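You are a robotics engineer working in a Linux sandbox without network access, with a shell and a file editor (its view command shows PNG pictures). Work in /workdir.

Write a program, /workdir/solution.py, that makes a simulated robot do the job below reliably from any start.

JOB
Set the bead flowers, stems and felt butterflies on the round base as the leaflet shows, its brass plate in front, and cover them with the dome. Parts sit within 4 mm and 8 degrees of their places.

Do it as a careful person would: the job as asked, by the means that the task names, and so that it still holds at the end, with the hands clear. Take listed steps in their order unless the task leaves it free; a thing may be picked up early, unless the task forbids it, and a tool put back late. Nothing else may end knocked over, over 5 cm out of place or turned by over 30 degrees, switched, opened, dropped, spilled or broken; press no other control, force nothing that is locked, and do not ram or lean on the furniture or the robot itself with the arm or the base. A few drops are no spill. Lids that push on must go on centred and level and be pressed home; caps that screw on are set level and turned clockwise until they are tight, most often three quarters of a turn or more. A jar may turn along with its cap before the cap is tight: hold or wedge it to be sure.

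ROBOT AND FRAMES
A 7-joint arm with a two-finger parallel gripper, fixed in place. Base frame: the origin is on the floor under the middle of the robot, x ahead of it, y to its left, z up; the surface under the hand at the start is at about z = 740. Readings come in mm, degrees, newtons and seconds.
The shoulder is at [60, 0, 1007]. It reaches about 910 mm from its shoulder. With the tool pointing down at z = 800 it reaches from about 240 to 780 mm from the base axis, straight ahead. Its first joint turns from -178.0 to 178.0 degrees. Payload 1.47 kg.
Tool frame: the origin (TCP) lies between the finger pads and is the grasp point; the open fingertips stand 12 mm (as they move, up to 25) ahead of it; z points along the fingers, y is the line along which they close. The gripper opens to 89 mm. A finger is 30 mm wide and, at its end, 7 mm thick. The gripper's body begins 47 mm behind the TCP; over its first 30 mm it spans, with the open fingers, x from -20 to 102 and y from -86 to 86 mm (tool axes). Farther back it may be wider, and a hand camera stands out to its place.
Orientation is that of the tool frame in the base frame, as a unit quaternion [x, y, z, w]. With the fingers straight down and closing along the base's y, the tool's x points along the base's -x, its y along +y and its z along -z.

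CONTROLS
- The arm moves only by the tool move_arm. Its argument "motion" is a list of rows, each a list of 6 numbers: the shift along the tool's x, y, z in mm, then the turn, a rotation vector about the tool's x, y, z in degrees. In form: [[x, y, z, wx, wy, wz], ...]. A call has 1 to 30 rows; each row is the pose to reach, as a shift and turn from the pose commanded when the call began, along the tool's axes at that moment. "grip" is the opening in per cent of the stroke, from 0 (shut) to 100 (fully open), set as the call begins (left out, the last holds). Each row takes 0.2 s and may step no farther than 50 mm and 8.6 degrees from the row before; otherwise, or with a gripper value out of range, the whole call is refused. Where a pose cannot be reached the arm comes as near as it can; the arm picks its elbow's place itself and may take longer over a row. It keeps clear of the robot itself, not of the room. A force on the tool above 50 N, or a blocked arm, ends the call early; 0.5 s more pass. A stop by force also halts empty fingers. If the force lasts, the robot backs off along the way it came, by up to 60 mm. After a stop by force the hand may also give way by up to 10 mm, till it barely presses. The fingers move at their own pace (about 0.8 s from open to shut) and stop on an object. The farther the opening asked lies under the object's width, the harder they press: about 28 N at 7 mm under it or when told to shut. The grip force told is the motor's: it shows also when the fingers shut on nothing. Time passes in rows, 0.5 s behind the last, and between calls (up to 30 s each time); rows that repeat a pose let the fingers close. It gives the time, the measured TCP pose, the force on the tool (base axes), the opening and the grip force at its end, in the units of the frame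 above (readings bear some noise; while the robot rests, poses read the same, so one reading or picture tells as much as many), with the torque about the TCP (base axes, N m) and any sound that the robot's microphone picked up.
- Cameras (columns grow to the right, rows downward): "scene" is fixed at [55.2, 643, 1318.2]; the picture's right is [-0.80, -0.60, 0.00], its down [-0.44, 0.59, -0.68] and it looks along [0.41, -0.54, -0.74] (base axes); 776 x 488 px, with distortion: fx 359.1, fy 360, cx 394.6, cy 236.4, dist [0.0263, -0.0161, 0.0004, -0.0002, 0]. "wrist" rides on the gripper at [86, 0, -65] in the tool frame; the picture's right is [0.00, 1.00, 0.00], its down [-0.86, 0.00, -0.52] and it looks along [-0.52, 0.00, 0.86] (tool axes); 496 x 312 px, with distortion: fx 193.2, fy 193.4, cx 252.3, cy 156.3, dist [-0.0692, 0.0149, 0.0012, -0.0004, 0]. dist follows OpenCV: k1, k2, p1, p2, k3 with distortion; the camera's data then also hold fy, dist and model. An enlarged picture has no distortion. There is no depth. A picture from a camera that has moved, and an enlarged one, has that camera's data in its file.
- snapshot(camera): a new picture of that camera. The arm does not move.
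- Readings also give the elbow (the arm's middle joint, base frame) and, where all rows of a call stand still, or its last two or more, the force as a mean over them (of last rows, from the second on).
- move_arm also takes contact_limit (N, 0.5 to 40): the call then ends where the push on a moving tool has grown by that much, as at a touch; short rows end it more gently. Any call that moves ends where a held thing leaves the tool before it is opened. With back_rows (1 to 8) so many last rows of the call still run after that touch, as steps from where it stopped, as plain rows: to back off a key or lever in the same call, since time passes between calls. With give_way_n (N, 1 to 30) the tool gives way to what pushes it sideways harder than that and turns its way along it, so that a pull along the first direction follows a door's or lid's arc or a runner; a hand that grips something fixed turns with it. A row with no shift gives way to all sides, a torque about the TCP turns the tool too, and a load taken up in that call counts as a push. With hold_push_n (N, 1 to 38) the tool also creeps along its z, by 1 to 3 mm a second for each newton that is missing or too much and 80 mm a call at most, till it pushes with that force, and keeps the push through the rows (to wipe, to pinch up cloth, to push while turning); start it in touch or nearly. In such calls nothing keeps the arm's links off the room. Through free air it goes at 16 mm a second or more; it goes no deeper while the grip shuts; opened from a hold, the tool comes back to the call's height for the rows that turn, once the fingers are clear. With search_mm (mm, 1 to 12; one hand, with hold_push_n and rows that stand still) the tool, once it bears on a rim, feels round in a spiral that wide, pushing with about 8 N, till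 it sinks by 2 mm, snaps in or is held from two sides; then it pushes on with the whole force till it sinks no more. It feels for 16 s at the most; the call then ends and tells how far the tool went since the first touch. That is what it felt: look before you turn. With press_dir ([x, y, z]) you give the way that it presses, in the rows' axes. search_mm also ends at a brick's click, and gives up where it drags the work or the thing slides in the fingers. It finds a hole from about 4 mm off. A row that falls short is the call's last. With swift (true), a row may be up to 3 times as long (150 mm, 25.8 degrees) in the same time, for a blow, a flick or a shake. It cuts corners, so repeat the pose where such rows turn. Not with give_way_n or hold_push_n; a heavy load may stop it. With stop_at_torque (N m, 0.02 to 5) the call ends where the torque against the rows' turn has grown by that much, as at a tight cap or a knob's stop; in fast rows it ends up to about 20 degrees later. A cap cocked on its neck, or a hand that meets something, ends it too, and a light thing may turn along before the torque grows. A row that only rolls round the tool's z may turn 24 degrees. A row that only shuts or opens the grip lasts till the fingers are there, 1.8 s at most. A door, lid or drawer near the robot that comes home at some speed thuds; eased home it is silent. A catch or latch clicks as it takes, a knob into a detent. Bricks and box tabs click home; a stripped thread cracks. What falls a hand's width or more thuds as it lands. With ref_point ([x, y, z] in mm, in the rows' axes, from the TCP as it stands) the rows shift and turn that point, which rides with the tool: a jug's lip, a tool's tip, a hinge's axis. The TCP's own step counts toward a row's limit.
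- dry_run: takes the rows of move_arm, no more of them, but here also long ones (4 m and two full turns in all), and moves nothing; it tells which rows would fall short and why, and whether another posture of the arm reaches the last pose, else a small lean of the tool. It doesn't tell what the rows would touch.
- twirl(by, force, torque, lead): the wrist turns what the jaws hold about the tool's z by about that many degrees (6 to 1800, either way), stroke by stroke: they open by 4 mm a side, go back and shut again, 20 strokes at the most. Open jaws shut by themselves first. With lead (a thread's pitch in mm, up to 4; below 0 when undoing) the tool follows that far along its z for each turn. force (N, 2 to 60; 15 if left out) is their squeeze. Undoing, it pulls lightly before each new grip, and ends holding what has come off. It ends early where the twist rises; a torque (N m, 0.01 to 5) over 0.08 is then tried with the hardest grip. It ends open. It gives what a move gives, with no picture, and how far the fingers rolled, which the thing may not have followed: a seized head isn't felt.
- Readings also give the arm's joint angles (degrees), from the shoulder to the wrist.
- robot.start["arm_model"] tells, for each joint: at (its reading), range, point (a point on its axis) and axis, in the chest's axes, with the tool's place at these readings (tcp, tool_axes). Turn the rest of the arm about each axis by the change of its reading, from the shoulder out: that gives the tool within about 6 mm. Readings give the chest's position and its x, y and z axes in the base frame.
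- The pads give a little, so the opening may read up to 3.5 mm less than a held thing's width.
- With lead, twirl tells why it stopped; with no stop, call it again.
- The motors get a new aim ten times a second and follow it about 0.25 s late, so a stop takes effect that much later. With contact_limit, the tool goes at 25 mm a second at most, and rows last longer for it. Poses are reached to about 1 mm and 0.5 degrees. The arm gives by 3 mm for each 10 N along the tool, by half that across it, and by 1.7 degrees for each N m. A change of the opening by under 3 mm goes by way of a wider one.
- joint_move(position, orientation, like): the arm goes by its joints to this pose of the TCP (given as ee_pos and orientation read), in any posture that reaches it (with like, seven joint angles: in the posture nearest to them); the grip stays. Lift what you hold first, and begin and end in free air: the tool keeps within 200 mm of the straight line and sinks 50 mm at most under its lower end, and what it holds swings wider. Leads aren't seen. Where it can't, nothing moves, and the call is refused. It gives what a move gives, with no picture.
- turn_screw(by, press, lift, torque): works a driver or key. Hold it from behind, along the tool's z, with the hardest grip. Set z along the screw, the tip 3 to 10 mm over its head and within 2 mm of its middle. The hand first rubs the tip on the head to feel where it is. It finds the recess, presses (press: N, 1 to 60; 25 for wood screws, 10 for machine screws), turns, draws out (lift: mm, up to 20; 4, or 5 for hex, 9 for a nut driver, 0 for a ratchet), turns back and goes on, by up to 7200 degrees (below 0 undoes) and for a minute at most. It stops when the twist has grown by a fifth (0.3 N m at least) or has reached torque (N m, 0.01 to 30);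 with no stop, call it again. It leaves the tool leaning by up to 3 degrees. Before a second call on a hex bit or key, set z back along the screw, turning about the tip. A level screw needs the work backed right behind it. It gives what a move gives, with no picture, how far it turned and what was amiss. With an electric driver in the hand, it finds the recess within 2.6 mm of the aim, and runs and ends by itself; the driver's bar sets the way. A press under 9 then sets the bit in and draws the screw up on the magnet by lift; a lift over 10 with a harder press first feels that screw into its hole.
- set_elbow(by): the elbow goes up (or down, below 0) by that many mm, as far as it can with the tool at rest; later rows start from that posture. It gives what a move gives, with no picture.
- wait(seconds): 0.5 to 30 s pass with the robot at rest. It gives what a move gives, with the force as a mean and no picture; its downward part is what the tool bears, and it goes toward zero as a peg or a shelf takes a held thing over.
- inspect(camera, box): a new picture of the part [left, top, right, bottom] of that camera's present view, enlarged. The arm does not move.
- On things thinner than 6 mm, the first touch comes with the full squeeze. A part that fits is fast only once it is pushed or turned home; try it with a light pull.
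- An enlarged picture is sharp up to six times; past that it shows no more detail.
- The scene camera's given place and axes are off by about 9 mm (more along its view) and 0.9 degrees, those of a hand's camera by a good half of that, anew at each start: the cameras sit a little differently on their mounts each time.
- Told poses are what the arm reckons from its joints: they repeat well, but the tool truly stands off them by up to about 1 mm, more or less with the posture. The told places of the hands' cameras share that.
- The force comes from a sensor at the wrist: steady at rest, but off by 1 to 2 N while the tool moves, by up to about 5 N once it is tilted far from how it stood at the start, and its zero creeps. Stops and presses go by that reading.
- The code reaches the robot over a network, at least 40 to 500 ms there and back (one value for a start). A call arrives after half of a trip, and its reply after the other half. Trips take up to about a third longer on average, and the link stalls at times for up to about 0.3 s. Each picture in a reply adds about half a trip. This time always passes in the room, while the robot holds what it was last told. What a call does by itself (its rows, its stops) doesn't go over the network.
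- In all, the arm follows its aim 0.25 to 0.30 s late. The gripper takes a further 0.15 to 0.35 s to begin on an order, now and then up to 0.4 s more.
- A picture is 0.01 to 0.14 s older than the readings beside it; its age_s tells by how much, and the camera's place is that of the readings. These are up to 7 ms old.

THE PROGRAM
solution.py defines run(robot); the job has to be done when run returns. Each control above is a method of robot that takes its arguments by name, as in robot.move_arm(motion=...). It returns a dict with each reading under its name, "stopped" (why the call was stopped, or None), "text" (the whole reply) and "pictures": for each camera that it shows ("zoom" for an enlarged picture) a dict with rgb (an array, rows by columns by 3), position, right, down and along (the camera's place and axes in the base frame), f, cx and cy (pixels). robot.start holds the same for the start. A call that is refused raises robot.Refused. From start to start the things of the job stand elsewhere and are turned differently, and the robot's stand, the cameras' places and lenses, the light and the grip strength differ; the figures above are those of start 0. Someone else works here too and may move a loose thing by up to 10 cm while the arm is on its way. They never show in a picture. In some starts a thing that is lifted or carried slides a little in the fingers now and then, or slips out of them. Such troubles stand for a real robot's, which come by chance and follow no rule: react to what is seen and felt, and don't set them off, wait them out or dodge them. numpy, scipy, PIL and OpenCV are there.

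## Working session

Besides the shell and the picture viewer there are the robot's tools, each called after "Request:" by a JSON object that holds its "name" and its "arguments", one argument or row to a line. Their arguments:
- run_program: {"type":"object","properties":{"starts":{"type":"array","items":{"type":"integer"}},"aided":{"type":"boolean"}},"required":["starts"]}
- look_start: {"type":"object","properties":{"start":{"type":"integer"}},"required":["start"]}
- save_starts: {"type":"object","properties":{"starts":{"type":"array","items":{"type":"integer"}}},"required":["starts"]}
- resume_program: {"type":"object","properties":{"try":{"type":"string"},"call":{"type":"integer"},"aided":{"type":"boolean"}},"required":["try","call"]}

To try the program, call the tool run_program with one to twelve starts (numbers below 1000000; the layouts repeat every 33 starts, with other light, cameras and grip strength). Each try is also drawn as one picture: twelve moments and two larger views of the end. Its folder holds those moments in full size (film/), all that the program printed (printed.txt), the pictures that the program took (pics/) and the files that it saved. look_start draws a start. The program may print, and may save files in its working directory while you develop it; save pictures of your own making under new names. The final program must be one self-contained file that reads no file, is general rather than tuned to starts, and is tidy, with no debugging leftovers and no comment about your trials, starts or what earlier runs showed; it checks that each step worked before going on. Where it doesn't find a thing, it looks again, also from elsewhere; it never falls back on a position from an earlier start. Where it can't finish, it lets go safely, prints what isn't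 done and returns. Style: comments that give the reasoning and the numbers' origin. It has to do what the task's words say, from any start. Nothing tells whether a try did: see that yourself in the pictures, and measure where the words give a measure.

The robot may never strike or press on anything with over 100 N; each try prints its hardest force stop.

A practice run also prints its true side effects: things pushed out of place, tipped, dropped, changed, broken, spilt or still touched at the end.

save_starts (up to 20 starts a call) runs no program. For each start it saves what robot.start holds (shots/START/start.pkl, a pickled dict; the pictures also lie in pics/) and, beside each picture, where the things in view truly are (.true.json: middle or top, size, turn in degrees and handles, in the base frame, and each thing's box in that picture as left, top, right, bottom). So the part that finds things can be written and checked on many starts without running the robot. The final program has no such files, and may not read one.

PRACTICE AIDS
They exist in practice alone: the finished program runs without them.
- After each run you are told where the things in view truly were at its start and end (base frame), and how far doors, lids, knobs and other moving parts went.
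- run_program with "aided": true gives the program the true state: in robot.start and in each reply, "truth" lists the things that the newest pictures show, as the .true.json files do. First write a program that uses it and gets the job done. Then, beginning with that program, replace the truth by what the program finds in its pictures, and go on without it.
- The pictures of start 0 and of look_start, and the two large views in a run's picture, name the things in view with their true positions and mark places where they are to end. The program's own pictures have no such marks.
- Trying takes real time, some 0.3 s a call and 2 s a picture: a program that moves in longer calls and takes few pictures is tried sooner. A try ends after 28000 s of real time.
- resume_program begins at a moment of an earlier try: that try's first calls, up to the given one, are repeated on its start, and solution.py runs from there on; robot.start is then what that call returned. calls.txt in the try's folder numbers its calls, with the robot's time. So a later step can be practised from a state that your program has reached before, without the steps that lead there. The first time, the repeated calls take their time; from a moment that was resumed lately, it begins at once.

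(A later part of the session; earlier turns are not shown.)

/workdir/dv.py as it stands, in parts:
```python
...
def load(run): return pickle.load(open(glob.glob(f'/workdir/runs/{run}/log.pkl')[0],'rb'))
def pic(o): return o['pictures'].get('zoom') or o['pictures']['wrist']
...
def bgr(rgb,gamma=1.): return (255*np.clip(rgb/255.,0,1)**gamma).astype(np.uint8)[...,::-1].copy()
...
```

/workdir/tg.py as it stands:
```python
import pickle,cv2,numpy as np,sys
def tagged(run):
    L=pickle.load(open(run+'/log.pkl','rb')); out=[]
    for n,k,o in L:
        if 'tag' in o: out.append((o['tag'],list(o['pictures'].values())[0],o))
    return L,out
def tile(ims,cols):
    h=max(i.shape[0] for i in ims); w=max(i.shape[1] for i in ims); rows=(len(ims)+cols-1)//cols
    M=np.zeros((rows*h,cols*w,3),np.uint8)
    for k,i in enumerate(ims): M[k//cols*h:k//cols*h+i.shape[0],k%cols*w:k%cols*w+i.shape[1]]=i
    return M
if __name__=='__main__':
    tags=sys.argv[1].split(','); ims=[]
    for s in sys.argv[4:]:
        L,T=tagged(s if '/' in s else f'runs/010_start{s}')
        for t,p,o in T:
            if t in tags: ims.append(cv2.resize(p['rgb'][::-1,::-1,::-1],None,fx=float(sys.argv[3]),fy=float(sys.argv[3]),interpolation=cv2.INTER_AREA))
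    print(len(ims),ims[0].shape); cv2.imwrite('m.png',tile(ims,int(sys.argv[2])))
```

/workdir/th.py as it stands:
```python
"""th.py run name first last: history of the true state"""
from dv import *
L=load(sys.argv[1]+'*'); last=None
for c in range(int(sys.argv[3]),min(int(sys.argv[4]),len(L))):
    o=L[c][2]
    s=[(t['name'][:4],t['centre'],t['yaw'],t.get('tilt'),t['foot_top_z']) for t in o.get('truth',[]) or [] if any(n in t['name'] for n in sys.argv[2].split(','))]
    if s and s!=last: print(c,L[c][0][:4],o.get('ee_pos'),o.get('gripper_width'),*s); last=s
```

```bash
cd /workdir && awk '/DROP the yellow/{f=1} /== set_part the pink/{f=0} f' runs/018_start17/trace.txt | grep -v "pic$" | cut -c1-150 | grep -v "^  \[.*move.*\] $" | head -60; grep "^review" runs/018_start17/trace.txt; python th.py 018_start17 yellow 55 400 | cut -c1-140 | head -30
```

```text
DROP the yellow flower at [509. 149. 889.] board [281. -94. 139.]
Trouble: a move ended early (the held thing left the tool)
== recover  after call 71
  [72] move 1 t=166.9 p=[508.6, 148.9, 888.6] F=[-0.2, 0.4, -0.1] w=0.0 j=[24, 6, -6, 123, 1, 51, 123] grip=0.0 
== set_part the yellow flower after call 73
  [74] move 6 t=171.8 p=[521.1, 171.4, 830.8] F=[0.1, 0.4, 0.0] w=46.8 j=[26, 15, -6, 122, 2, 43, 139] grip=52.7 
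elsewhere the yellow flower 0.78 [500.2  90.8 753. ] 57
  [76] move 4 t=174.7 p=[531.6, 122.5, 821.6] F=[-0.3, 0.1, 0.1] w=46.8 j=[22, 15, -7, 124, 3, 41, 132] grip=52.7 
elsewhere the yellow flower 0.83 [525.5 109.1 752.4] 55
  [78] move 2 t=177.2 p=[524.9, 115.3, 822.1] F=[0.3, 0.3, -0.1] w=46.8 j=[22, 14, -8, 126, 3, 41, 132] grip=52.7 
  [80] move 13 t=181.5 p=[493.7, 111.7, 821.4] F=[0.4, 0.4, 0.3] w=46.8 j=[14, 9, 0, 133, 0, 38, 60] grip=52.7 
examine the yellow flower [0.91 0.77] [524.1 110.1 744. ] 46.1 -38.9
plan the yellow flower 5.07
grip the yellow flower 30.8 yaw 54 lean 36 own -10 [10.5  0.  21.6]
  [82] move 19 t=188.5 p=[511.2, 93.3, 813.1] F=[-0.3, 0.3, 0.5] w=46.4 j=[3, 8, 4, 141, 80, 26, 60] grip=52.7 
  [83] move 9 t=191.3 p=[511.6, 93.6, 783.5] F=[-0.4, 0.4, 0.2] w=46.4 j=[3, 13, 4, 140, 87, 25, 52] contact_limit=4 
beside the yellow flower 0.29 [ 0.12 -0.19  0.71] 45.9
  [85] move 2 t=193.3 p=[511.2, 93.5, 783.7] F=[0.1, 0.2, -0.1] w=46.8 j=[3, 13, 4, 140, 88, 24, 51] contact_limit=4 
  [86] move 1 t=195.0 p=[511.6, 93.2, 783.8] F=[-0.2, 0.2, 0.1] w=30.8 j=[3, 13, 4, 140, 88, 24, 51] grip=0.0 
held the yellow flower 0.55 moved [-15.7    0.08   2.31] rot [-0.  44.9 -0. ]
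base 0.93 0.97 [-0.3 -0.2  0. ] -0.0
held the yellow flower 0.51 moved [-0.56  0.04 -0.  ] rot [-0.   1.6 -0. ]
base 0.77 0.82 [-0.6 -0.1  0. ] -0.6
held the yellow flower 0.51 moved [-0.72 -0.25 -0.21] rot [-0.4  1.9 -0. ]
hole yellow 1.48 [-0.79  0.1   0.  ]
  [100] move 8 t=223.2 p=[408.1, 504.8, 824.1] F=[0.2, 0.5, 0.0] w=30.8 j=[19, 44, 32, 91, 21, 54, 73] contact_limit=6 
enter the yellow flower 0 5.0 [0.2 0.5 0. ]
  [101] move 8 t=225.8 p=[408.2, 504.6, 814.4] F=[0.1, 0.4, 0.4] w=30.8 j=[20, 45, 31, 91, 21, 53, 72] contact_limit=6 
seat the yellow flower [0.  0.  0.5] [0.1 0.4 0.4]
  [102] move 1 t=227.6 p=[408.3, 504.5, 814.4] F=[0.1, 0.3, 0.0] w=34.5 j=[20, 45, 31, 91, 21, 53, 72] grip=38.6 
  [103] move 1 t=229.1 p=[408.3, 504.5, 814.4] F=[0.2, 0.5, 0.3] w=40.4 j=[20, 45, 31, 91, 21, 53, 72] grip=45.9 
  [105] move 12 t=235.2 p=[376.9, 516.3, 844.6] F=[-0.2, 0.1, 0.1] w=46.4 j=[43, 35, 20, 91, -14, 56, 82] grip=52.7 
  [107] move 13 t=239.4 p=[401.6, 535.1, 844.9] F=[-0.4, 0.7, 0.8] w=46.4 j=[54, 39, 5, 82, -3, 59, 149] grip=52.7 
examine the yellow flower [0.94 0.95] [402.  509.4 766.2] 0.0 0.0
base 0.82 0.85 [ 0.1 -0.2 -0. ] 0.0
check the yellow flower 0.42 [ 0.3 -0.2  1.7] [-0. -0. -0.]
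review the red flower [0.96 0.94 0.88] 0.19
review the yellow flower [0.3  0.56 0.95] 0.52
review the pink flower [0.76 0.75 0.23] 0.2
review the blue butterfly [0.77 0.73 0.71] 0.27
review the purple butterfly [0.62 0.84 0.6 ] 0.25
review the red flower [0.91 0.   0.75] 0.16
review the yellow flower [0.   0.73 0.69] 0.41
review the pink flower [0.44 0.7  0.  ] 0.17
review the blue butterfly [0.73 0.61 0.81] 0.3
review the purple butterfly [0.55 0.65 0.53] 0.33
55 insp None None ('yell', [509.0, 149.0, 765.0], -45.0, 0, [750.0, 781.0])
67 move [508.8, 149.0, 793.4] 30.8 ('yell', [510.0, 149.0, 766.0], -45.0, 1, [750.0, 782.0])
68 move [508.5, 149.0, 815.4] 30.8 ('yell', [509.0, 149.0, 787.0], -45.0, 1, [772.0, 803.0])
69 move [508.3, 148.8, 888.6] 30.8 ('yell', [509.0, 149.0, 861.0], -45.0, 1, [845.0, 877.0])
70 move [508.6, 148.9, 888.6] 38.7 ('yell', [551.0, 116.0, 765.0], 145.0, 180, [750.0, 781.0])
74 move [521.1, 171.4, 830.8] 46.8 ('yell', [515.0, 97.0, 765.0], 144.0, 180, [750.0, 781.0])
86 move [511.6, 93.2, 783.8] 30.8 ('yell', [516.0, 97.0, 766.0], 144.0, 179, [750.0, 781.0])
87 move [511.6, 93.0, 806.2] 30.8 ('yell', [516.0, 97.0, 788.0], 144.0, 179, [772.0, 804.0])
88 move [511.0, 93.3, 900.3] 30.8 ('yell', [515.0, 97.0, 882.0], 144.0, 179, [866.0, 898.0])
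89 move [449.1, 301.1, 900.4] 30.8 ('yell', [450.0, 299.0, 881.0], -152.0, 157, [861.0, 902.0])
90 move [387.3, 508.9, 900.6] 30.8 ('yell', [397.0, 509.0, 883.0], -87.0, 134, [861.0, 905.0])
91 move [387.5, 508.7, 876.4] 30.8 ('yell', [397.0, 508.0, 859.0], -87.0, 134, [837.0, 881.0])
94 move [407.2, 505.5, 884.0] 30.8 ('yell', [403.0, 509.0, 865.0], -132.0, 179, [849.0, 881.0])
97 move [407.8, 504.6, 850.9] 30.8 ('yell', [404.0, 508.0, 832.0], -133.0, 180, [816.0, 848.0])
98 insp None None ('yell', [404.0, 508.0, 832.0], -133.0, 180, [817.0, 848.0])
99 move [407.6, 504.6, 832.5] 30.8 ('yell', [403.0, 509.0, 814.0], -133.0, 178, [798.0, 830.0])
100 move [408.1, 504.8, 824.1] 30.8 ('yell', [403.0, 509.0, 805.0], -133.0, 178, [789.0, 821.0])
101 move [408.2, 504.6, 814.4] 30.8 ('yell', [403.0, 509.0, 796.0], -133.0, 178, [780.0, 812.0])
102 move [408.3, 504.5, 814.4] 34.5 ('yell', [403.0, 509.0, 795.0], -133.0, 180, [780.0, 811.0])
```

```bash
cd /workdir && grep "^survey" runs/018_start19/trace.txt; python th.py 018_start19 yellow 0 420 | cut -c1-140 | head -50; awk '/== set_part the yellow/{f=1} f' runs/018_start19/trace.txt | grep -v "^  \[" | grep -v "^elsewhere\|^unseen" | cut -c1-130 | head -60
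```

```text
survey the pink flower 0.99 [485.6 230.4 749.1] 0
survey the red flower 0.93 [532.6 185.2 749.2] 2
survey the long stem 0.86 [269.7 440.1 749.2] 1
survey the dome 0.84 [654.9 276.9 749.1] 0
survey the purple butterfly 0.79 [393.4 600.9 763.1] 0
survey the blue butterfly 0.77 [281.  563.7 763.1] 0
survey the orange butterfly 0.72 [311.3 680.4 763.1] 0
survey the medium stem 0.71 [190.4 516.1 749.2] 1
survey the short stem 0.61 [231.6 477.8 749.1] 0
survey the yellow flower 0.55 [584.2 160.1 749.2] 3
0 star [372.1, 373.3, 1071.3] 88.8 ('yell', [585.0, 161.0, 765.0], -21.0, 0, [750.0, 781.0])
34 move [532.6, 185.2, 818.5] 46.2 ('yell', [647.0, 171.0, 768.0], -154.0, 105, [745.0, 791.0])
35 move [532.9, 185.4, 790.6] 46.2 ('yell', [686.0, 171.0, 766.0], 179.0, 90, [749.0, 782.0])
140 move [685.8, 164.6, 780.7] 31.4 ('yell', [687.0, 171.0, 765.0], 179.0, 90, [749.0, 782.0])
141 move [685.8, 164.9, 802.6] 31.4 ('yell', [687.0, 171.0, 788.0], 179.0, 90, [771.0, 804.0])
142 move [686.2, 164.8, 947.1] 31.4 ('yell', [687.0, 171.0, 932.0], 179.0, 90, [916.0, 948.0])
143 move [410.2, 453.2, 948.0] 31.4 ('yell', [408.0, 459.0, 933.0], -146.0, 90, [917.0, 949.0])
144 move [410.7, 452.9, 875.8] 31.4 ('yell', [408.0, 459.0, 861.0], -146.0, 90, [844.0, 877.0])
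147 move [402.9, 456.7, 875.0] 31.4 ('yell', [406.0, 459.0, 859.0], -113.0, 64, [836.0, 883.0])
149 insp None None ('yell', [406.0, 459.0, 859.0], -113.0, 64, [836.0, 882.0])
150 move [402.7, 456.0, 842.0] 31.4 ('yell', [406.0, 459.0, 826.0], -113.0, 64, [803.0, 850.0])
151 insp None None ('yell', [406.0, 458.0, 826.0], -113.0, 64, [803.0, 850.0])
152 move [402.7, 455.8, 822.5] 31.4 ('yell', [406.0, 458.0, 807.0], -112.0, 64, [783.0, 830.0])
153 move [402.8, 456.2, 814.5] 31.4 ('yell', [406.0, 459.0, 799.0], -112.0, 64, [775.0, 822.0])
154 move [402.5, 456.2, 808.1] 31.4 ('yell', [406.0, 459.0, 793.0], -112.0, 64, [769.0, 816.0])
155 move [402.5, 456.2, 808.2] 35.1 ('yell', [403.0, 461.0, 790.0], -111.0, 56, [766.0, 815.0])
174 move [406.2, 458.5, 833.6] 30.0 ('yell', [403.0, 461.0, 813.0], -111.0, 56, [788.0, 837.0])
175 move [407.9, 457.1, 875.2] 30.0 ('yell', [405.0, 460.0, 854.0], -120.0, 56, [830.0, 879.0])
176 insp None None ('yell', [406.0, 460.0, 855.0], -120.0, 56, [830.0, 879.0])
178 move [402.2, 460.3, 874.4] 30.0 ('yell', [406.0, 459.0, 854.0], -101.0, 37, [830.0, 877.0])
180 insp None None ('yell', [406.0, 459.0, 853.0], -101.0, 37, [830.0, 877.0])
181 move [401.7, 460.5, 841.0] 30.0 ('yell', [406.0, 459.0, 820.0], -101.0, 36, [797.0, 844.0])
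183 move [401.7, 459.2, 822.9] 30.0 ('yell', [406.0, 458.0, 802.0], -101.0, 35, [779.0, 826.0])
184 move [402.2, 458.7, 814.5] 30.0 ('yell', [407.0, 458.0, 794.0], -101.0, 35, [770.0, 817.0])
186 move [402.2, 459.0, 814.4] 32.9 ('yell', [403.0, 459.0, 791.0], -105.0, 55, [766.0, 815.0])
203 move [407.3, 456.6, 812.5] 31.4 ('yell', [403.0, 459.0, 791.0], -106.0, 57, [766.0, 815.0])
204 move [407.5, 456.5, 834.4] 31.4 ('yell', [403.0, 459.0, 812.0], -106.0, 57, [788.0, 837.0])
205 move [407.5, 457.7, 875.9] 31.4 ('yell', [403.0, 460.0, 854.0], -115.0, 57, [830.0, 879.0])
207 insp None None ('yell', [403.0, 461.0, 854.0], -115.0, 57, [829.0, 879.0])
208 move [403.9, 461.2, 873.6] 31.4 ('yell', [405.0, 458.0, 851.0], -98.0, 39, [829.0, 874.0])
211 move [402.8, 462.7, 842.0] 31.4 ('yell', [405.0, 459.0, 820.0], -98.0, 38, [798.0, 843.0])
212 insp None None ('yell', [405.0, 459.0, 820.0], -98.0, 38, [797.0, 842.0])
213 move [403.1, 462.6, 822.7] 31.4 ('yell', [405.0, 459.0, 801.0], -98.0, 37, [779.0, 823.0])
214 move [403.7, 462.4, 815.3] 31.4 ('yell', [406.0, 459.0, 794.0], -98.0, 37, [771.0, 816.0])
215 move [403.5, 462.3, 814.1] 31.4 ('yell', [405.0, 459.0, 793.0], -98.0, 42, [770.0, 816.0])
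216 move [403.7, 462.4, 815.0] 35.1 ('yell', [405.0, 459.0, 791.0], -101.0, 55, [769.0, 813.0])
233 move [409.3, 457.1, 813.0] 28.5 ('yell', [404.0, 457.0, 791.0], -99.0, 56, [769.0, 812.0])
234 move [409.1, 456.6, 835.3] 28.5 ('yell', [404.0, 457.0, 813.0], -99.0, 56, [792.0, 835.0])
235 move [408.8, 456.4, 876.3] 28.5 ('yell', [404.0, 457.0, 854.0], -108.0, 56, [833.0, 876.0])
237 insp None None ('yell', [404.0, 457.0, 854.0], -107.0, 56, [833.0, 876.0])
238 move [406.2, 461.8, 874.6] 28.5 ('yell', [405.0, 456.0, 853.0], -94.0, 46, [828.0, 878.0])
241 move [405.3, 462.6, 842.7] 28.5 ('yell', [404.0, 456.0, 821.0], -94.0, 46, [796.0, 846.0])
243 move [406.3, 462.6, 823.6] 28.5 ('yell', [406.0, 456.0, 802.0], -94.0, 45, [777.0, 827.0])
244 move [406.3, 463.0, 815.3] 28.5 ('yell', [406.0, 457.0, 794.0], -94.0, 45, [769.0, 819.0])
245 move [406.8, 463.7, 814.1] 20.4 ('yell', [408.0, 453.0, 791.0], -75.0, 60, [765.0, 818.0])
246 move [406.0, 463.2, 814.2] 20.4 ('yell', [407.0, 452.0, 792.0], -75.0, 60, [765.0, 818.0])
247 move [405.9, 463.4, 853.4] 20.4 ('yell', [407.0, 452.0, 831.0], -75.0, 60, [804.0, 857.0])
248 move [300.0, 529.2, 853.3] 20.4 ('yell', [305.0, 525.0, 828.0], 33.0, 64, [805.0, 852.0])
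249 move [194.1, 595.3, 853.4] 20.0 ('yell', [207.0, 596.0, 831.0], 138.0, 71, [808.0, 854.0])
250 move [194.3, 595.2, 806.7] 20.0 ('yell', [207.0, 596.0, 784.0], 138.0, 71, [761.0, 807.0])
== set_part the yellow flower after call 55
candidate the yellow flower [223.6 475.7 751.5] 57
candidate the yellow flower [264.1 437.9 751.3] 56
examine the yellow flower [0.31 0.23] [231.3 477.7 800.5] 172.4 54.1
candidate the yellow flower [334.1 700.2 750.9] 55
candidate the yellow flower [313.3 687.8 751.2] 56
candidate the yellow flower [309.4 669.6 781.1] 176
candidate the yellow flower [366.2 340.2 763.2] 1
examine the yellow flower [0.33 0.27] [364.8 352.7 779.7] 62.1 21.7
candidate the yellow flower [696.6 152.2 750.2] 53
examine the yellow flower [0.82 0.41] [684.7 169.  738.3] 0.0 0.0
plan the yellow flower 4.01
grip the yellow flower 30.8 yaw -255 lean 12 own 12 [ 0.   0.  19.9]
beside the yellow flower 0.55 [ 0.09  0.09 -0.17] 0.0
held the yellow flower 0.85 moved [10.32 -0.45  3.57] rot [  0.2 -27.2  -0. ]
base 0.9 0.96 [-0.2  0.5  0. ] -0.0
held the yellow flower 0.77 moved [ 0.01 -0.39 -0.1 ] rot [ 0.3 -0.5 -0. ]
base 0.91 0.96 [-0.1  0.4  0. ] 0.1
held the yellow flower 0.78 moved [0.01 0.06 0.12] rot [ 0.3 -0.4  0. ]
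hole yellow 1.57 [0.02 0.44 0.  ]
enter the yellow flower 0 5.0 [ 0.3 -0.2  0.1]
seat the yellow flower [0.   0.   4.02] [0.3 0.1 0.1]
examine the yellow flower [0.92 0.58] [405.4 458.8 768.4] 0.0 0.0
base 0.93 0.92 [0.  0.1 0. ] 0.0
check the yellow flower 1.4 [-2.6  1.4  5.3] [-0. -0.  0.]
Trouble: the yellow flower is not in its seat
== recover  after call 162
== set_part the yellow flower after call 164
examine the yellow flower [0.57 0.92] [405.1 458.7 768.2] 0.0 0.0
plan the yellow flower 1.62
grip the yellow flower 30.8 yaw -210 lean 0 own 0 [ 0.  -0.  19.9]
beside the yellow flower 0.66 [ 0.52 -0.12  0.72] 0.0
held the yellow flower 0.77 moved [7.19 0.27 1.91] rot [ -0.  -19.   -0.1]
base 0.97 0.97 [-0.1 -0.   0. ] -0.1
held the yellow flower 0.76 moved [ 0.22  0.07 -0.07] rot [-0.1 -1.  -0. ]
base 0.95 0.96 [ 0.3 -0.1  0. ] 0.1
held the yellow flower 0.71 moved [0.3  0.09 0.19] rot [-0.1 -0.9 -0. ]
hole yellow 0.68 [ 0.37 -1.81  0.  ]
enter the yellow flower 0 5.0 [ 0.1 -0.1  0.2]
seat the yellow flower [ 0.26 -0.02 10.93] [ 0.  -0.4  0.5]
examine the yellow flower [0.95 0.78] [406.7 457.4 770.2] 0.0 -0.0
base 0.46 0.87 [-0.5  2.   0. ] 0.1
check the yellow flower 1.77 [-1.  -0.1  7.1] [ 0. -0.  0.]
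Trouble: the yellow flower is not in its seat
== recover  after call 193
== set_part the yellow flower after call 195
examine the yellow flower [0.77 0.95] [406.7 457.  769.9] 0.0 0.0
plan the yellow flower 1.62
grip the yellow flower 30.8 yaw -225 lean 0 own 0 [ 0.  -0.  19.9]
beside the yellow flower 0.68 [ 0.16 -0.06 -0.17] 0.0
held the yellow flower 0.84 moved [7.45 0.67 2.3 ] rot [  0.1 -19.2   0. ]
base 0.86 0.87 [ 0.2 -0.2  0. ] -0.2
held the yellow flower 0.75 moved [ 0.46  0.19 -0.11] rot [-0.2 -1.3  0. ]
base 0.91 0.95 [ 0.4 -0.3  0. ] -0.1
held the yellow flower 0.72 moved [ 0.42 -0.02 -0.11] rot [-0.2 -1.2  0. ]
hole yellow 1.66 [ 0.53 -0.48  0.  ]
enter the yellow flower 0 5.0 [0.3 0.4 0.9]
seat the yellow flower [-0.02  0.23 10.51] [ 0.1 -0.1  0.2]
examine the yellow flower [0.84 0.92] [409.  457.1 770.4] 0.0 0.0
base 0.82 0.87 [-0.5 -0.1  0. ] 0.1Exception ignored on flushing sys.stdout:
BrokenPipeError: [Errno 32] Broken pipe
```

```bash
cd /workdir && for d in runs/01[78]*; do grep -B4 "^Trouble: a move ended early (stopped in row" $d/trace.txt | grep "^  \[" | tail -9 | cut -c1-95 | sed "s/^/${d:9} /"; done; grep -E "^  \[(2[6-9]|3[0-6])\]" runs/018_start19/trace.txt | cut -c1-100; cat > t15.py <<'E'
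from dv import *
out=[]
for run,calls in (('018_start17',(79,81,84,92,98,106)),('018_start19',(134,136,138,145,151,159))):
    L=load(run)
    for c in calls:
        while L[c][0]!='inspect': c+=1
        im=bgr(pic(L[c][2])['rgb'].astype(float))[::-1,::-1].copy(); cv2.putText(im,f'{run} {c}',(2,12),0,.4,(0,255,255)); out.append(im)
cv2.imwrite('m.png',tile(out,3))
E
python t15.py
```

```text
start0   [38] move 7 t=97.6 p=[497.5, 158.5, 814.8] F=[-0.5, 0.0, 0.1] w=30.0 j=[36, 13, -16, 129, 6, 
start0   [39] move 4 t=99.4 p=[497.7, 159.5, 876.9] F=[0.0, 0.3, -0.3] w=12.7 j=[36, 6, -16, 126, 2, 4
start0   [40] move 10 t=100.3 p=[497.6, 159.9, 877.0] F=[-0.2, 0.6, 0.1] w=0.0 j=[36, 6, -16, 126, 2, 
start20   [392] move 7 t=679.4 p=[622.7, 247.8, 940.0] F=[-0.5, -0.1, -3.1] w=27.9 j=[28, 30, -6, 81, 3
start20   [393] move 7 t=681.7 p=[622.2, 247.2, 1076.0] F=[-0.4, -0.1, -2.9] w=27.9 j=[28, 32, -7, 54, 
start20   [394] move 10 t=683.8 p=[513.0, 350.6, 1075.3] F=[0.2, 0.5, -0.7] w=0.0 j=[37, 20, 0, 73, 0, 
start34   [127] move 7 t=240.2 p=[201.3, 455.3, 826.0] F=[-0.2, -0.4, -0.3] w=14.0 j=[34, 17, 40, 125, 
start34   [128] move 4 t=242.0 p=[200.4, 454.9, 888.7] F=[0.0, -0.2, 0.0] w=14.0 j=[31, 9, 43, 122, -8,
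start34   [129] move 11 t=244.6 p=[394.9, 396.9, 889.9] F=[0.1, 0.6, 0.1] w=0.0 j=[22, 16, 30, 112, -11
start34   [366] move 7 t=668.3 p=[369.8, 581.6, 826.6] F=[-0.5, 0.3, -0.5] w=61.6 j=[32, 40, 36, 99, -5
start34   [367] move 7 t=670.5 p=[369.0, 581.9, 964.9] F=[-0.3, 0.5, -0.4] w=61.6 j=[26, 30, 46, 93, -3
start34   [368] move 8 t=672.8 p=[463.4, 445.4, 965.5] F=[-0.1, 0.4, -0.3] w=0.0 j=[-1, 18, 53, 110, -2
start34   [437] move 1 t=806.9 p=[631.0, 230.8, 916.6] F=[-0.6, 0.0, 0.1] w=27.4 j=[-21, 52, 69, 80, -4
start34   [438] move 7 t=809.1 p=[631.3, 230.5, 938.7] F=[0.2, 0.1, -2.7] w=27.4 j=[-21, 50, 69, 78, -4
start34   [439] move 7 t=811.8 p=[630.9, 231.0, 1074.9] F=[0.0, 0.0, 0.1] w=0.0 j=[-8, 47, 68, 52, -44,
  [26] move 11 t=65.7 p=[508.6, 189.7, 1049.1] F=[-0.5, 0.1, -0.3] w=46.2 j=[26, 1, -4, 102, 0, 76, 
  [27] move 9 t=68.1 p=[509.6, 191.1, 827.9] F=[-0.1, 0.1, 0.3] w=46.2 j=[29, 15, -6, 123, 3, 42, 36
  [28] pic
  [29] move 2 t=69.3 p=[509.2, 190.6, 858.9] F=[0.0, 0.3, -0.3] w=46.2 j=[29, 11, -6, 122, 2, 46, 36
  [30] move 13 t=72.5 p=[528.1, 174.7, 859.2] F=[0.0, 0.3, 0.3] w=46.2 j=[19, 13, 1, 119, 0, 48, -40
  [31] pic
  [32] move 15 t=77.0 p=[529.9, 179.8, 858.6] F=[0.2, 0.4, 0.0] w=46.2 j=[28, 14, -8, 119, 3, 47, 49
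  [33] move 15 t=80.5 p=[532.3, 185.3, 858.9] F=[0.2, 0.2, -0.1] w=46.2 j=[38, 15, -18, 118, 6, 48, 
  [34] move 4 t=82.0 p=[532.6, 185.2, 818.5] F=[0.2, 0.2, -0.1] w=46.2 j=[40, 20, -19, 119, 10, 42, 
  [35] move 8 t=84.2 p=[532.9, 185.4, 790.6] F=[-0.1, 0.2, 0.0] w=46.2 j=[39, 23, -18, 120, 12, 39, 
  [36] pic
```

View /workdir/m.png

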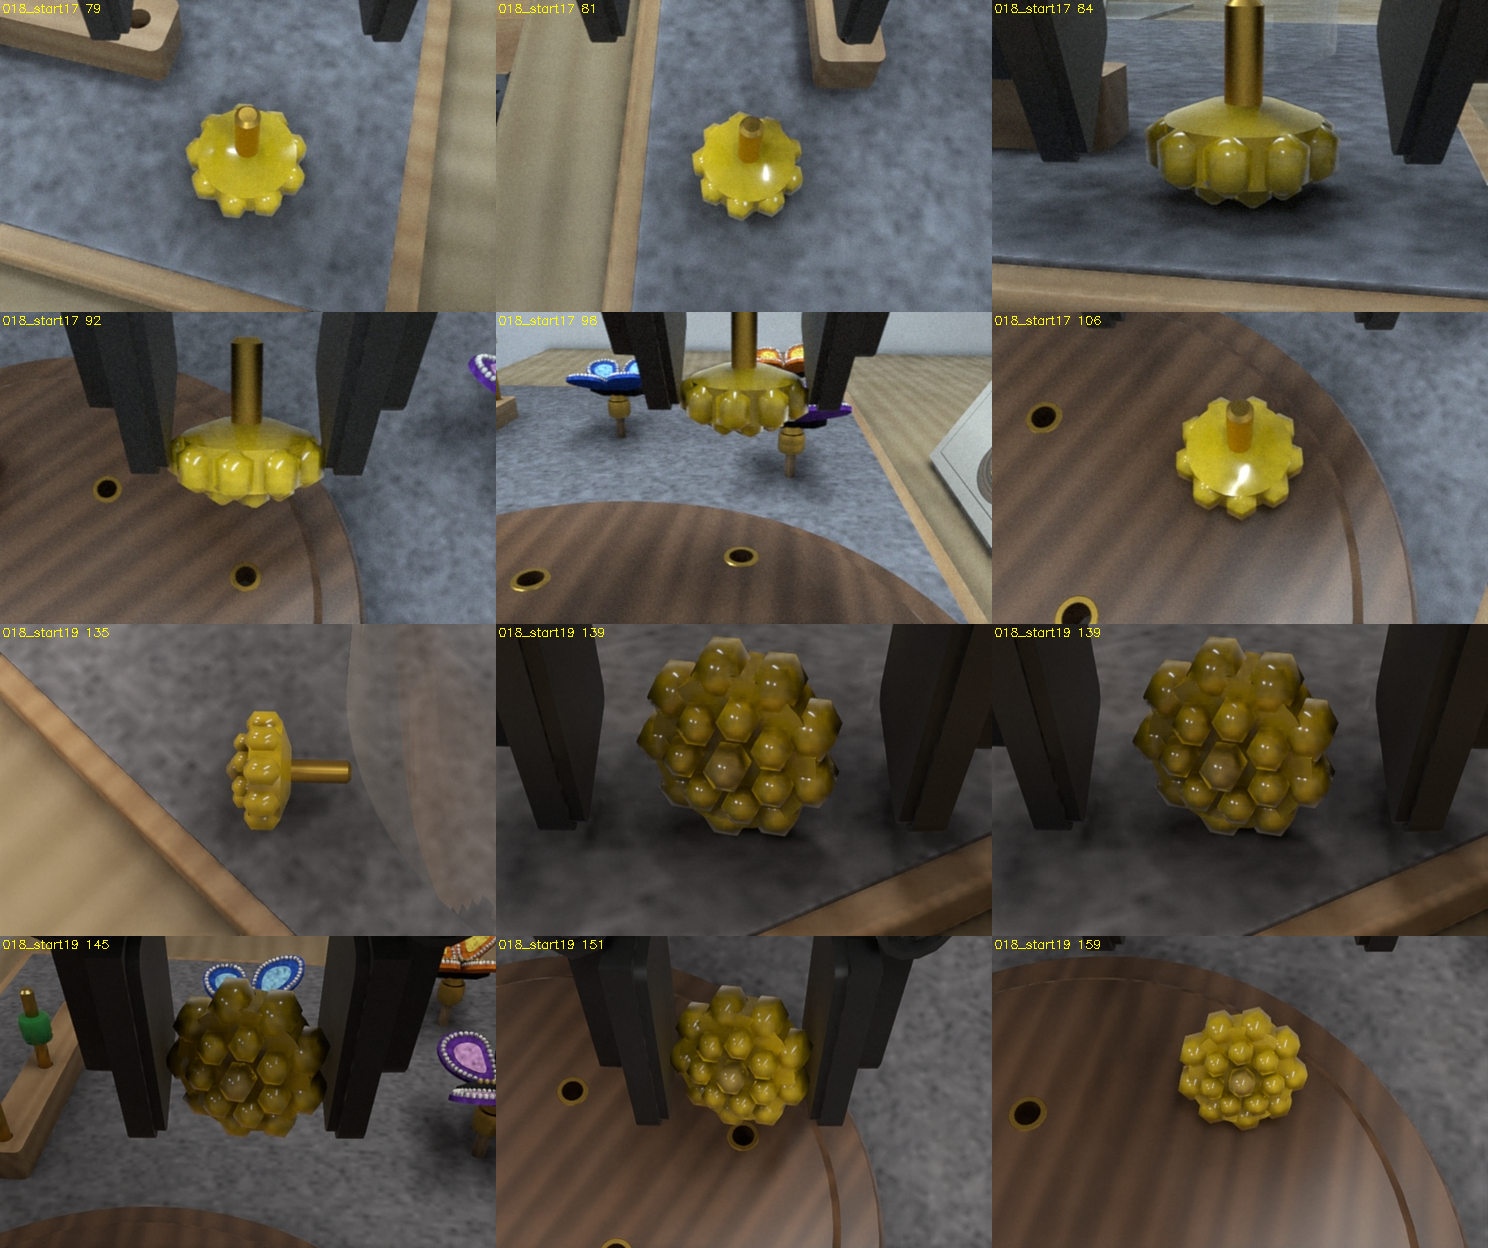

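```bash
cd /workdir && ls && wc -l src/*.py && cat mk.sh
```

```text
cal.pkl
cal0.py
core0.py
drops.txt
dv.py
ed.py
exp1.py
gains.pkl
lib0.py
logw.py
m.png
m2.png
m3.png
meas.py
mk.sh
mont.py
pics
resume.txt
runs
shots
solution.py
src
src_v1
start0
t1.py
t10.py
t11.py
t12.py
t13.py
t14.py
t15.py
t2.py
t3.py
t4.py
t5.py
t6.py
t7.py
t8.py
t9.py
tab.py
tf.py
tg.py
th.py
tour.py
tr.sh
ts.sh
vf.py
  185 src/p1_base.py
  154 src/p2_arm.py
  108 src/p3a_base.py
  227 src/p3b_shapes.py
  136 src/p3c_search.py
  107 src/p3d_room.py
   60 src/p4a_grips.py
  806 src/p4b_job.py
 1783 total
#!/bin/bash
cd /workdir; cat src/p*.py logw.py > solution.py; python -m pyflakes solution.py 2>/dev/null; python -c "import ast;ast.parse(open('solution.py').read())"; wc -l solution.py
```

```bash
cd /workdir && cat src/p1_base.py src/p2_arm.py
```

```text
"""Dome display: flowers, stems and butterflies go on the walnut base, and the dome over them.

Everything is found with the wrist camera. A part is looked at before it is gripped, measured
in the fingers before it is put down, and measured again once it has been let go.
Lengths are in mm, angles in degrees, forces in N.
"""
from collections import namedtuple
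from itertools import combinations, permutations, product

import cv2
import numpy as np
from scipy.ndimage import map_coordinates
from scipy.optimize import least_squares
from scipy.spatial.transform import Rotation


class Trouble(Exception):
    """A step did not work out; the text says what was seen or felt."""


# ---------------------------------------------------------------------------------- geometry

UP = np.array([0., 0., 1.])


def vec(*parts):
    return np.hstack(parts).astype(float)


def first(items):
    return items[0]


def ranked(pairs):
    """(score, thing) pairs, the highest score first."""
    return sorted(pairs, key=first, reverse=True)


def norm(v):
    return float(np.linalg.norm(v))


def unit(v):
    return v / np.maximum(np.linalg.norm(v, axis=-1, keepdims=True), 1e-9)


def wrap(angle):
    return (angle + 180) % 360 - 180


def rot(rotation_vector):
    return Rotation.from_rotvec(rotation_vector, degrees=True).as_matrix()


def rotvec(matrix):
    return Rotation.from_matrix(matrix).as_rotvec(degrees=True)


def trued(matrix):
    """The nearest exact rotation; rounding errors would else grow with each product."""
    return Rotation.from_matrix(matrix).as_matrix()


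def rz(angle):
    return rot([0, 0, angle])


def heading(angle):
    return rz(angle)[:, 0]


def bearing(v):
    return float(np.degrees(np.arctan2(v[1], v[0])))


def ring(radius, z=0., n=24):
    a = np.arange(n) * 2 * np.pi / n
    return np.c_[radius * np.cos(a), radius * np.sin(a), np.full(n, z)]


class Pose(namedtuple('Pose', 'p R')):
    """Place and axes of a frame; a @ b is b, given in a's frame, in the frame that a is given in."""

    def __matmul__(self, other):
        return Pose(self.p + self.R @ other.p, self.R @ other.R)

    def inverse(self):
        return Pose(-self.R.T @ self.p, self.R.T)

    def at(self, points):
        return np.asarray(points, float) @ self.R.T + self.p

    def shifted(self, by):
        return Pose(self.p + by, self.R)

    def turned(self, turn, point):
        """After the turn (a matrix) about a point."""
        return Pose(point + turn @ (self.p - point), turn @ self.R)

    def raised_to(self, z):
        return Pose(vec(self.p[:2], z), self.R)

    @property
    def yaw(self):
        """Turn about the vertical of a frame that stands about upright."""
        return bearing([self.R[0, 0] + self.R[1, 1], self.R[1, 0] - self.R[0, 1]])

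    @property
    def tilt(self):
        return float(np.degrees(np.arccos(np.clip(self.R[2, 2], -1, 1))))


def tool_axes(yaw, lean=0.):
    """Fingers down, the camera looking toward the bearing yaw, the fingers leaning that way too."""
    return rz(yaw) @ rot([0, -lean, 0]) @ np.diag([-1., 1., -1.])


def tool_yaw(axes):
    return bearing(axes[:, 1]) - 90


def tool_lean(axes):
    return bearing([-axes[2, 2], axes[:, 2] @ heading(tool_yaw(axes))])


def fingertip(opening):
    """The fingers swing on 55 mm links: their tips are 12 mm ahead of the TCP when open, 25 at most."""
    return 55 * np.sqrt(1 - ((opening / 2 - 9) / 55) ** 2) - 30


# ---------------------------------------------------------------------------------- camera

# The wrist camera's told place in the tool frame (columns: right, down, along).
MOUNT = Pose(vec(86.35, 0, -65.25), trued([[0, -.85599, -.517], [1, 0, 0], [0, -.517, .85599]]))


class View:
    """A picture with its camera. mount_error (3 shifts, 3 turns) corrects the camera's told pose."""

    def __init__(self, picture, mount_error=(0,) * 6, gains=(1, 1, 1)):
        self.rgb = picture['rgb'].astype(np.float32) * np.float32(gains)
        self.smooth = cv2.GaussianBlur(self.rgb, (0, 0), .8)
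        self.maps = {}
        self.f = vec(picture['f'], picture.get('fy') or picture['f'])
        self.centre = vec(picture['cx'], picture['cy'])
        self.dist = picture.get('dist')
        self.size = vec(self.rgb.shape[1::-1])
        axes = np.stack([picture[k] for k in ('right', 'down', 'along')], 1)
        self.told = Pose(vec(picture['position']), trued(axes))
        self.tool = self.told @ MOUNT.inverse()
        self.correct(mount_error)

    def correct(self, mount_error):
        self.eye = self.told @ Pose(vec(mount_error[:3]), rot(mount_error[3:6]))
        return self

    def depth(self, points):
        return (points - self.eye.p) @ self.eye.R[:, 2]

    def project(self, points):
        q = (points - self.eye.p) @ self.eye.R
        z = np.maximum(q[..., 2], 1.)
        x, y = np.clip(q[..., 0] / z, -3, 3), np.clip(q[..., 1] / z, -3, 3)
        if self.dist is not None:
            k1, k2, p1, p2, k3 = self.dist
            r = np.minimum(x * x + y * y, 3.)
            g = 1 + r * (k1 + r * (k2 + r * k3))
            x, y = (x * g + 2 * p1 * x * y + p2 * (r + 2 * x * x),
                    y * g + p1 * (r + 2 * y * y) + 2 * p2 * x * y)
        return np.stack([x, y], -1) * self.f + self.centre

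    def inside(self, pixels, margin=2):
        return ((pixels >= margin) & (pixels <= self.size - 1 - margin)).all(-1)

    def sample(self, image, pixels):
        """Values of an image of this view at an (n, m, 2) array of pixels; 0 off the picture."""
        return cv2.remap(image, pixels.astype(np.float32), None, cv2.INTER_LINEAR)


def grid(centre, half, step):
    """Level square of points around centre, as a (rows, columns, 3) array; x grows with the column."""
    g = np.arange(-int(half / step), int(half / step) + 1) * float(step)
    x, y = np.meshgrid(g, g)
    return np.stack([x, y, 0 * x], -1) + centre



# ---------------------------------------------------------------------------------- arm

# From the arm model: the shoulder's place, the stretched length from there to the wrist joint,
# and the way from the wrist joint to the TCP across and along the tool.
SHOULDER = vec(60, 0, 1007)
ARM_LENGTH, WRIST_ACROSS, WRIST_ALONG = 649., 76., 247.
OPEN = 88.8
STILL = [0.] * 6


def outward(point):
    return bearing(point - SHOULDER)


def posture(pose):
    """Distance from shoulder to wrist joint, and the last joint's angle, with the elbow straight up."""
    along = pose.R[:, 2]
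    flange = pose.p - WRIST_ALONG * along - SHOULDER
    # Over the table the forearm points outward and some 25 degrees down.
    forearm = unit(flange * [1, 1, 0]) - .45 * UP
    across = unit(forearm - (forearm @ along) * along)
    roll = -bearing([across @ pose.R[:, 0], across @ pose.R[:, 1]])
    return norm(flange - WRIST_ACROSS * across), roll


def reachable(pose):
    """Keeps 12 mm off the stretched arm, and as far out as the task's 240 mm for the folded one."""
    return 200 < posture(pose)[0] < ARM_LENGTH - 12 and norm(pose.p[:2]) > 250


def reachable_at_all(point):
    return 230 < norm(point[:2]) and norm((point - SHOULDER)[:2]) < 880


def drawn_in(pose):
    """The pose, brought toward the robot as far as the arm's length asks."""
    for _ in range(8):
        pose = pose.shifted(-heading(outward(pose.p)) * max(posture(pose)[0] - (ARM_LENGTH - 13), 0))
    return pose


class Arm:
    """Moves in the base frame, the grip in mm, and pictures with a corrected camera."""

    def __init__(self, robot):
        self.robot = robot
        self.lens = robot.start['pictures']['wrist']
        self.mount_error = np.zeros(6)
        self.gains = np.ones(3)
        self._read(robot.start)

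    def _read(self, reply, aim=None):
        self.opening = reply['gripper_width']
        self.force, self.torque = vec(reply['contact_force']), vec(reply['wrist_torque'])
        self.roll = reply['joint angles'][6]
        self.pose = Pose(vec(reply['ee_pos']), Rotation.from_quat(reply['orientation']).as_matrix())
        # Rows count from the commanded pose, so an aim that was reached beats the noisy reading.
        if aim and self.near(aim, 2):
            self.pose = aim
        return reply['stopped']

    def _call(self, control, aim=None, **arguments):
        try:
            return self._read(getattr(self.robot, control)(**arguments), aim)
        except self.robot.Refused as refusal:
            raise Trouble(f'the arm refused a move: {refusal}') from None

    def near(self, pose, mm):
        return norm(pose.p - self.pose.p) < mm and norm(rotvec(pose.R.T @ self.pose.R)) < .6 * mm

    def send(self, poses, opening=None, **options):
        """One call with a row for each pose. Returns why it was stopped, or None."""
        back = self.pose.inverse()
        rows = [vec(q.p, rotvec(q.R)).tolist() for q in (back @ pose for pose in poses)]
        if opening is not None:
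            options['grip'] = float(np.clip(100 * opening / OPEN, 0, 100))
        return self._call('move_arm', poses[-1], motion=rows, **options)

    def _swing(self, start, goal):
        """Turn about the vertical from start to goal, the way round that the last joint allows.

        The joint ends at 175 degrees; the arm makes up some 25 more by moving its elbow aside.
        """
        turn = wrap(tool_yaw(goal.R) - tool_yaw(start.R))
        now = self.roll + wrap(posture(start)[1] - self.roll)
        about = now - turn + wrap(outward(goal.p) - outward(start.p))
        then = about + wrap(posture(goal)[1] - about)
        return turn + 360 * np.sign(then) * (abs(then) > 200)

    def way(self, start, goal, speed=160., turn_rate=35.):
        """The rows of a straight move, cut into calls that each start and end softly."""
        swing = self._swing(start, goal)
        rest = rotvec(start.R.T @ rz(-swing) @ goal.R)
        angle = abs(swing) + norm(rest)
        # A row takes 0.2 s; one call takes 30 rows, two of which go to the soft start and end.
        rows = max(norm(goal.p - start.p) / (.2 * speed), angle / (.2 * turn_rate), 1)
        calls = int(np.ceil(max(rows / 26, angle / 170)))
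        n = int(np.ceil(rows / calls)) + 2
        steps = np.minimum(np.minimum(np.arange(n), np.arange(n)[::-1]) * .34 + .33, 1) if n > 3 else np.ones(2)
        return [[drawn_in(Pose(start.p + s * (goal.p - start.p), rz(s * swing) @ start.R @ rot(s * rest)))
                 for s in (call + np.cumsum(steps) / steps.sum()) / calls] for call in range(calls)]

    def go(self, goal, speed=160., **options):
        """Straight move. Returns why it ended early, or None."""
        for poses in self.way(self.pose, goal, speed):
            stopped = self.send(poses, **options)
            if not stopped and not self.near(poses[-1], 4):
                self.rest()
                stopped = None if self.near(poses[-1], 4) else 'it fell short'
            if stopped:
                return stopped
        return None

    def move(self, goal, **options):
        """A move that has to arrive."""
        stopped = self.go(goal, **options)
        if stopped:
            raise Trouble(f'a move ended early ({stopped})')

    def unfold(self, goal):
        """Goes by the joints, into the posture with the elbow up and the wrist unflipped."""
        self._call('joint_move', position=goal.p.tolist(), orientation=Rotation.from_matrix(goal.R).as_quat().tolist(),
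                   like=[outward(goal.p), 15, 0, 95, 0, 80, posture(goal)[1]])

    def grip(self, opening):
        """Opening 0 squeezes with the full force."""
        self.send([self.pose], opening)

    def rest(self):
        self._call('wait', self.pose, seconds=.5)

    def _view(self, picture):
        view = View(picture, self.mount_error, self.gains)
        # The camera's told pose is steadier than the TCP's. But each move misses anew by some 0.3 mm,
        # so only a part of this miss tells of the commanded pose.
        off, share = self.pose.inverse() @ view.tool, .35 if self.near(view.tool, 2) else 1
        self.pose = self.pose @ Pose(share * off.p, rot(share * rotvec(off.R)))
        return view

    def snapshot(self):
        return self._view(self.robot.snapshot(camera='wrist')['pictures']['wrist'])

    def zoom(self, point, half):
        """Enlarged picture that shows half mm above and below the point."""
        eye = self.pose @ MOUNT
        wide = View(dict(self.lens, position=eye.p, right=eye.R[:, 0], down=eye.R[:, 1], along=eye.R[:, 2]),
                    self.mount_error)
        share = np.clip(2 * wide.f[1] * half / max(wide.depth(point), 1) / wide.size[1], 1 / 6, 1)
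        reach = share * wide.size / 2
        middle = np.clip(wide.project(point), reach, wide.size - reach)
        box = [int(round(x)) for x in vec(middle - reach, middle + reach)]
        return self._view(self.robot.inspect(camera='wrist', box=box)['pictures']['zoom'])
```

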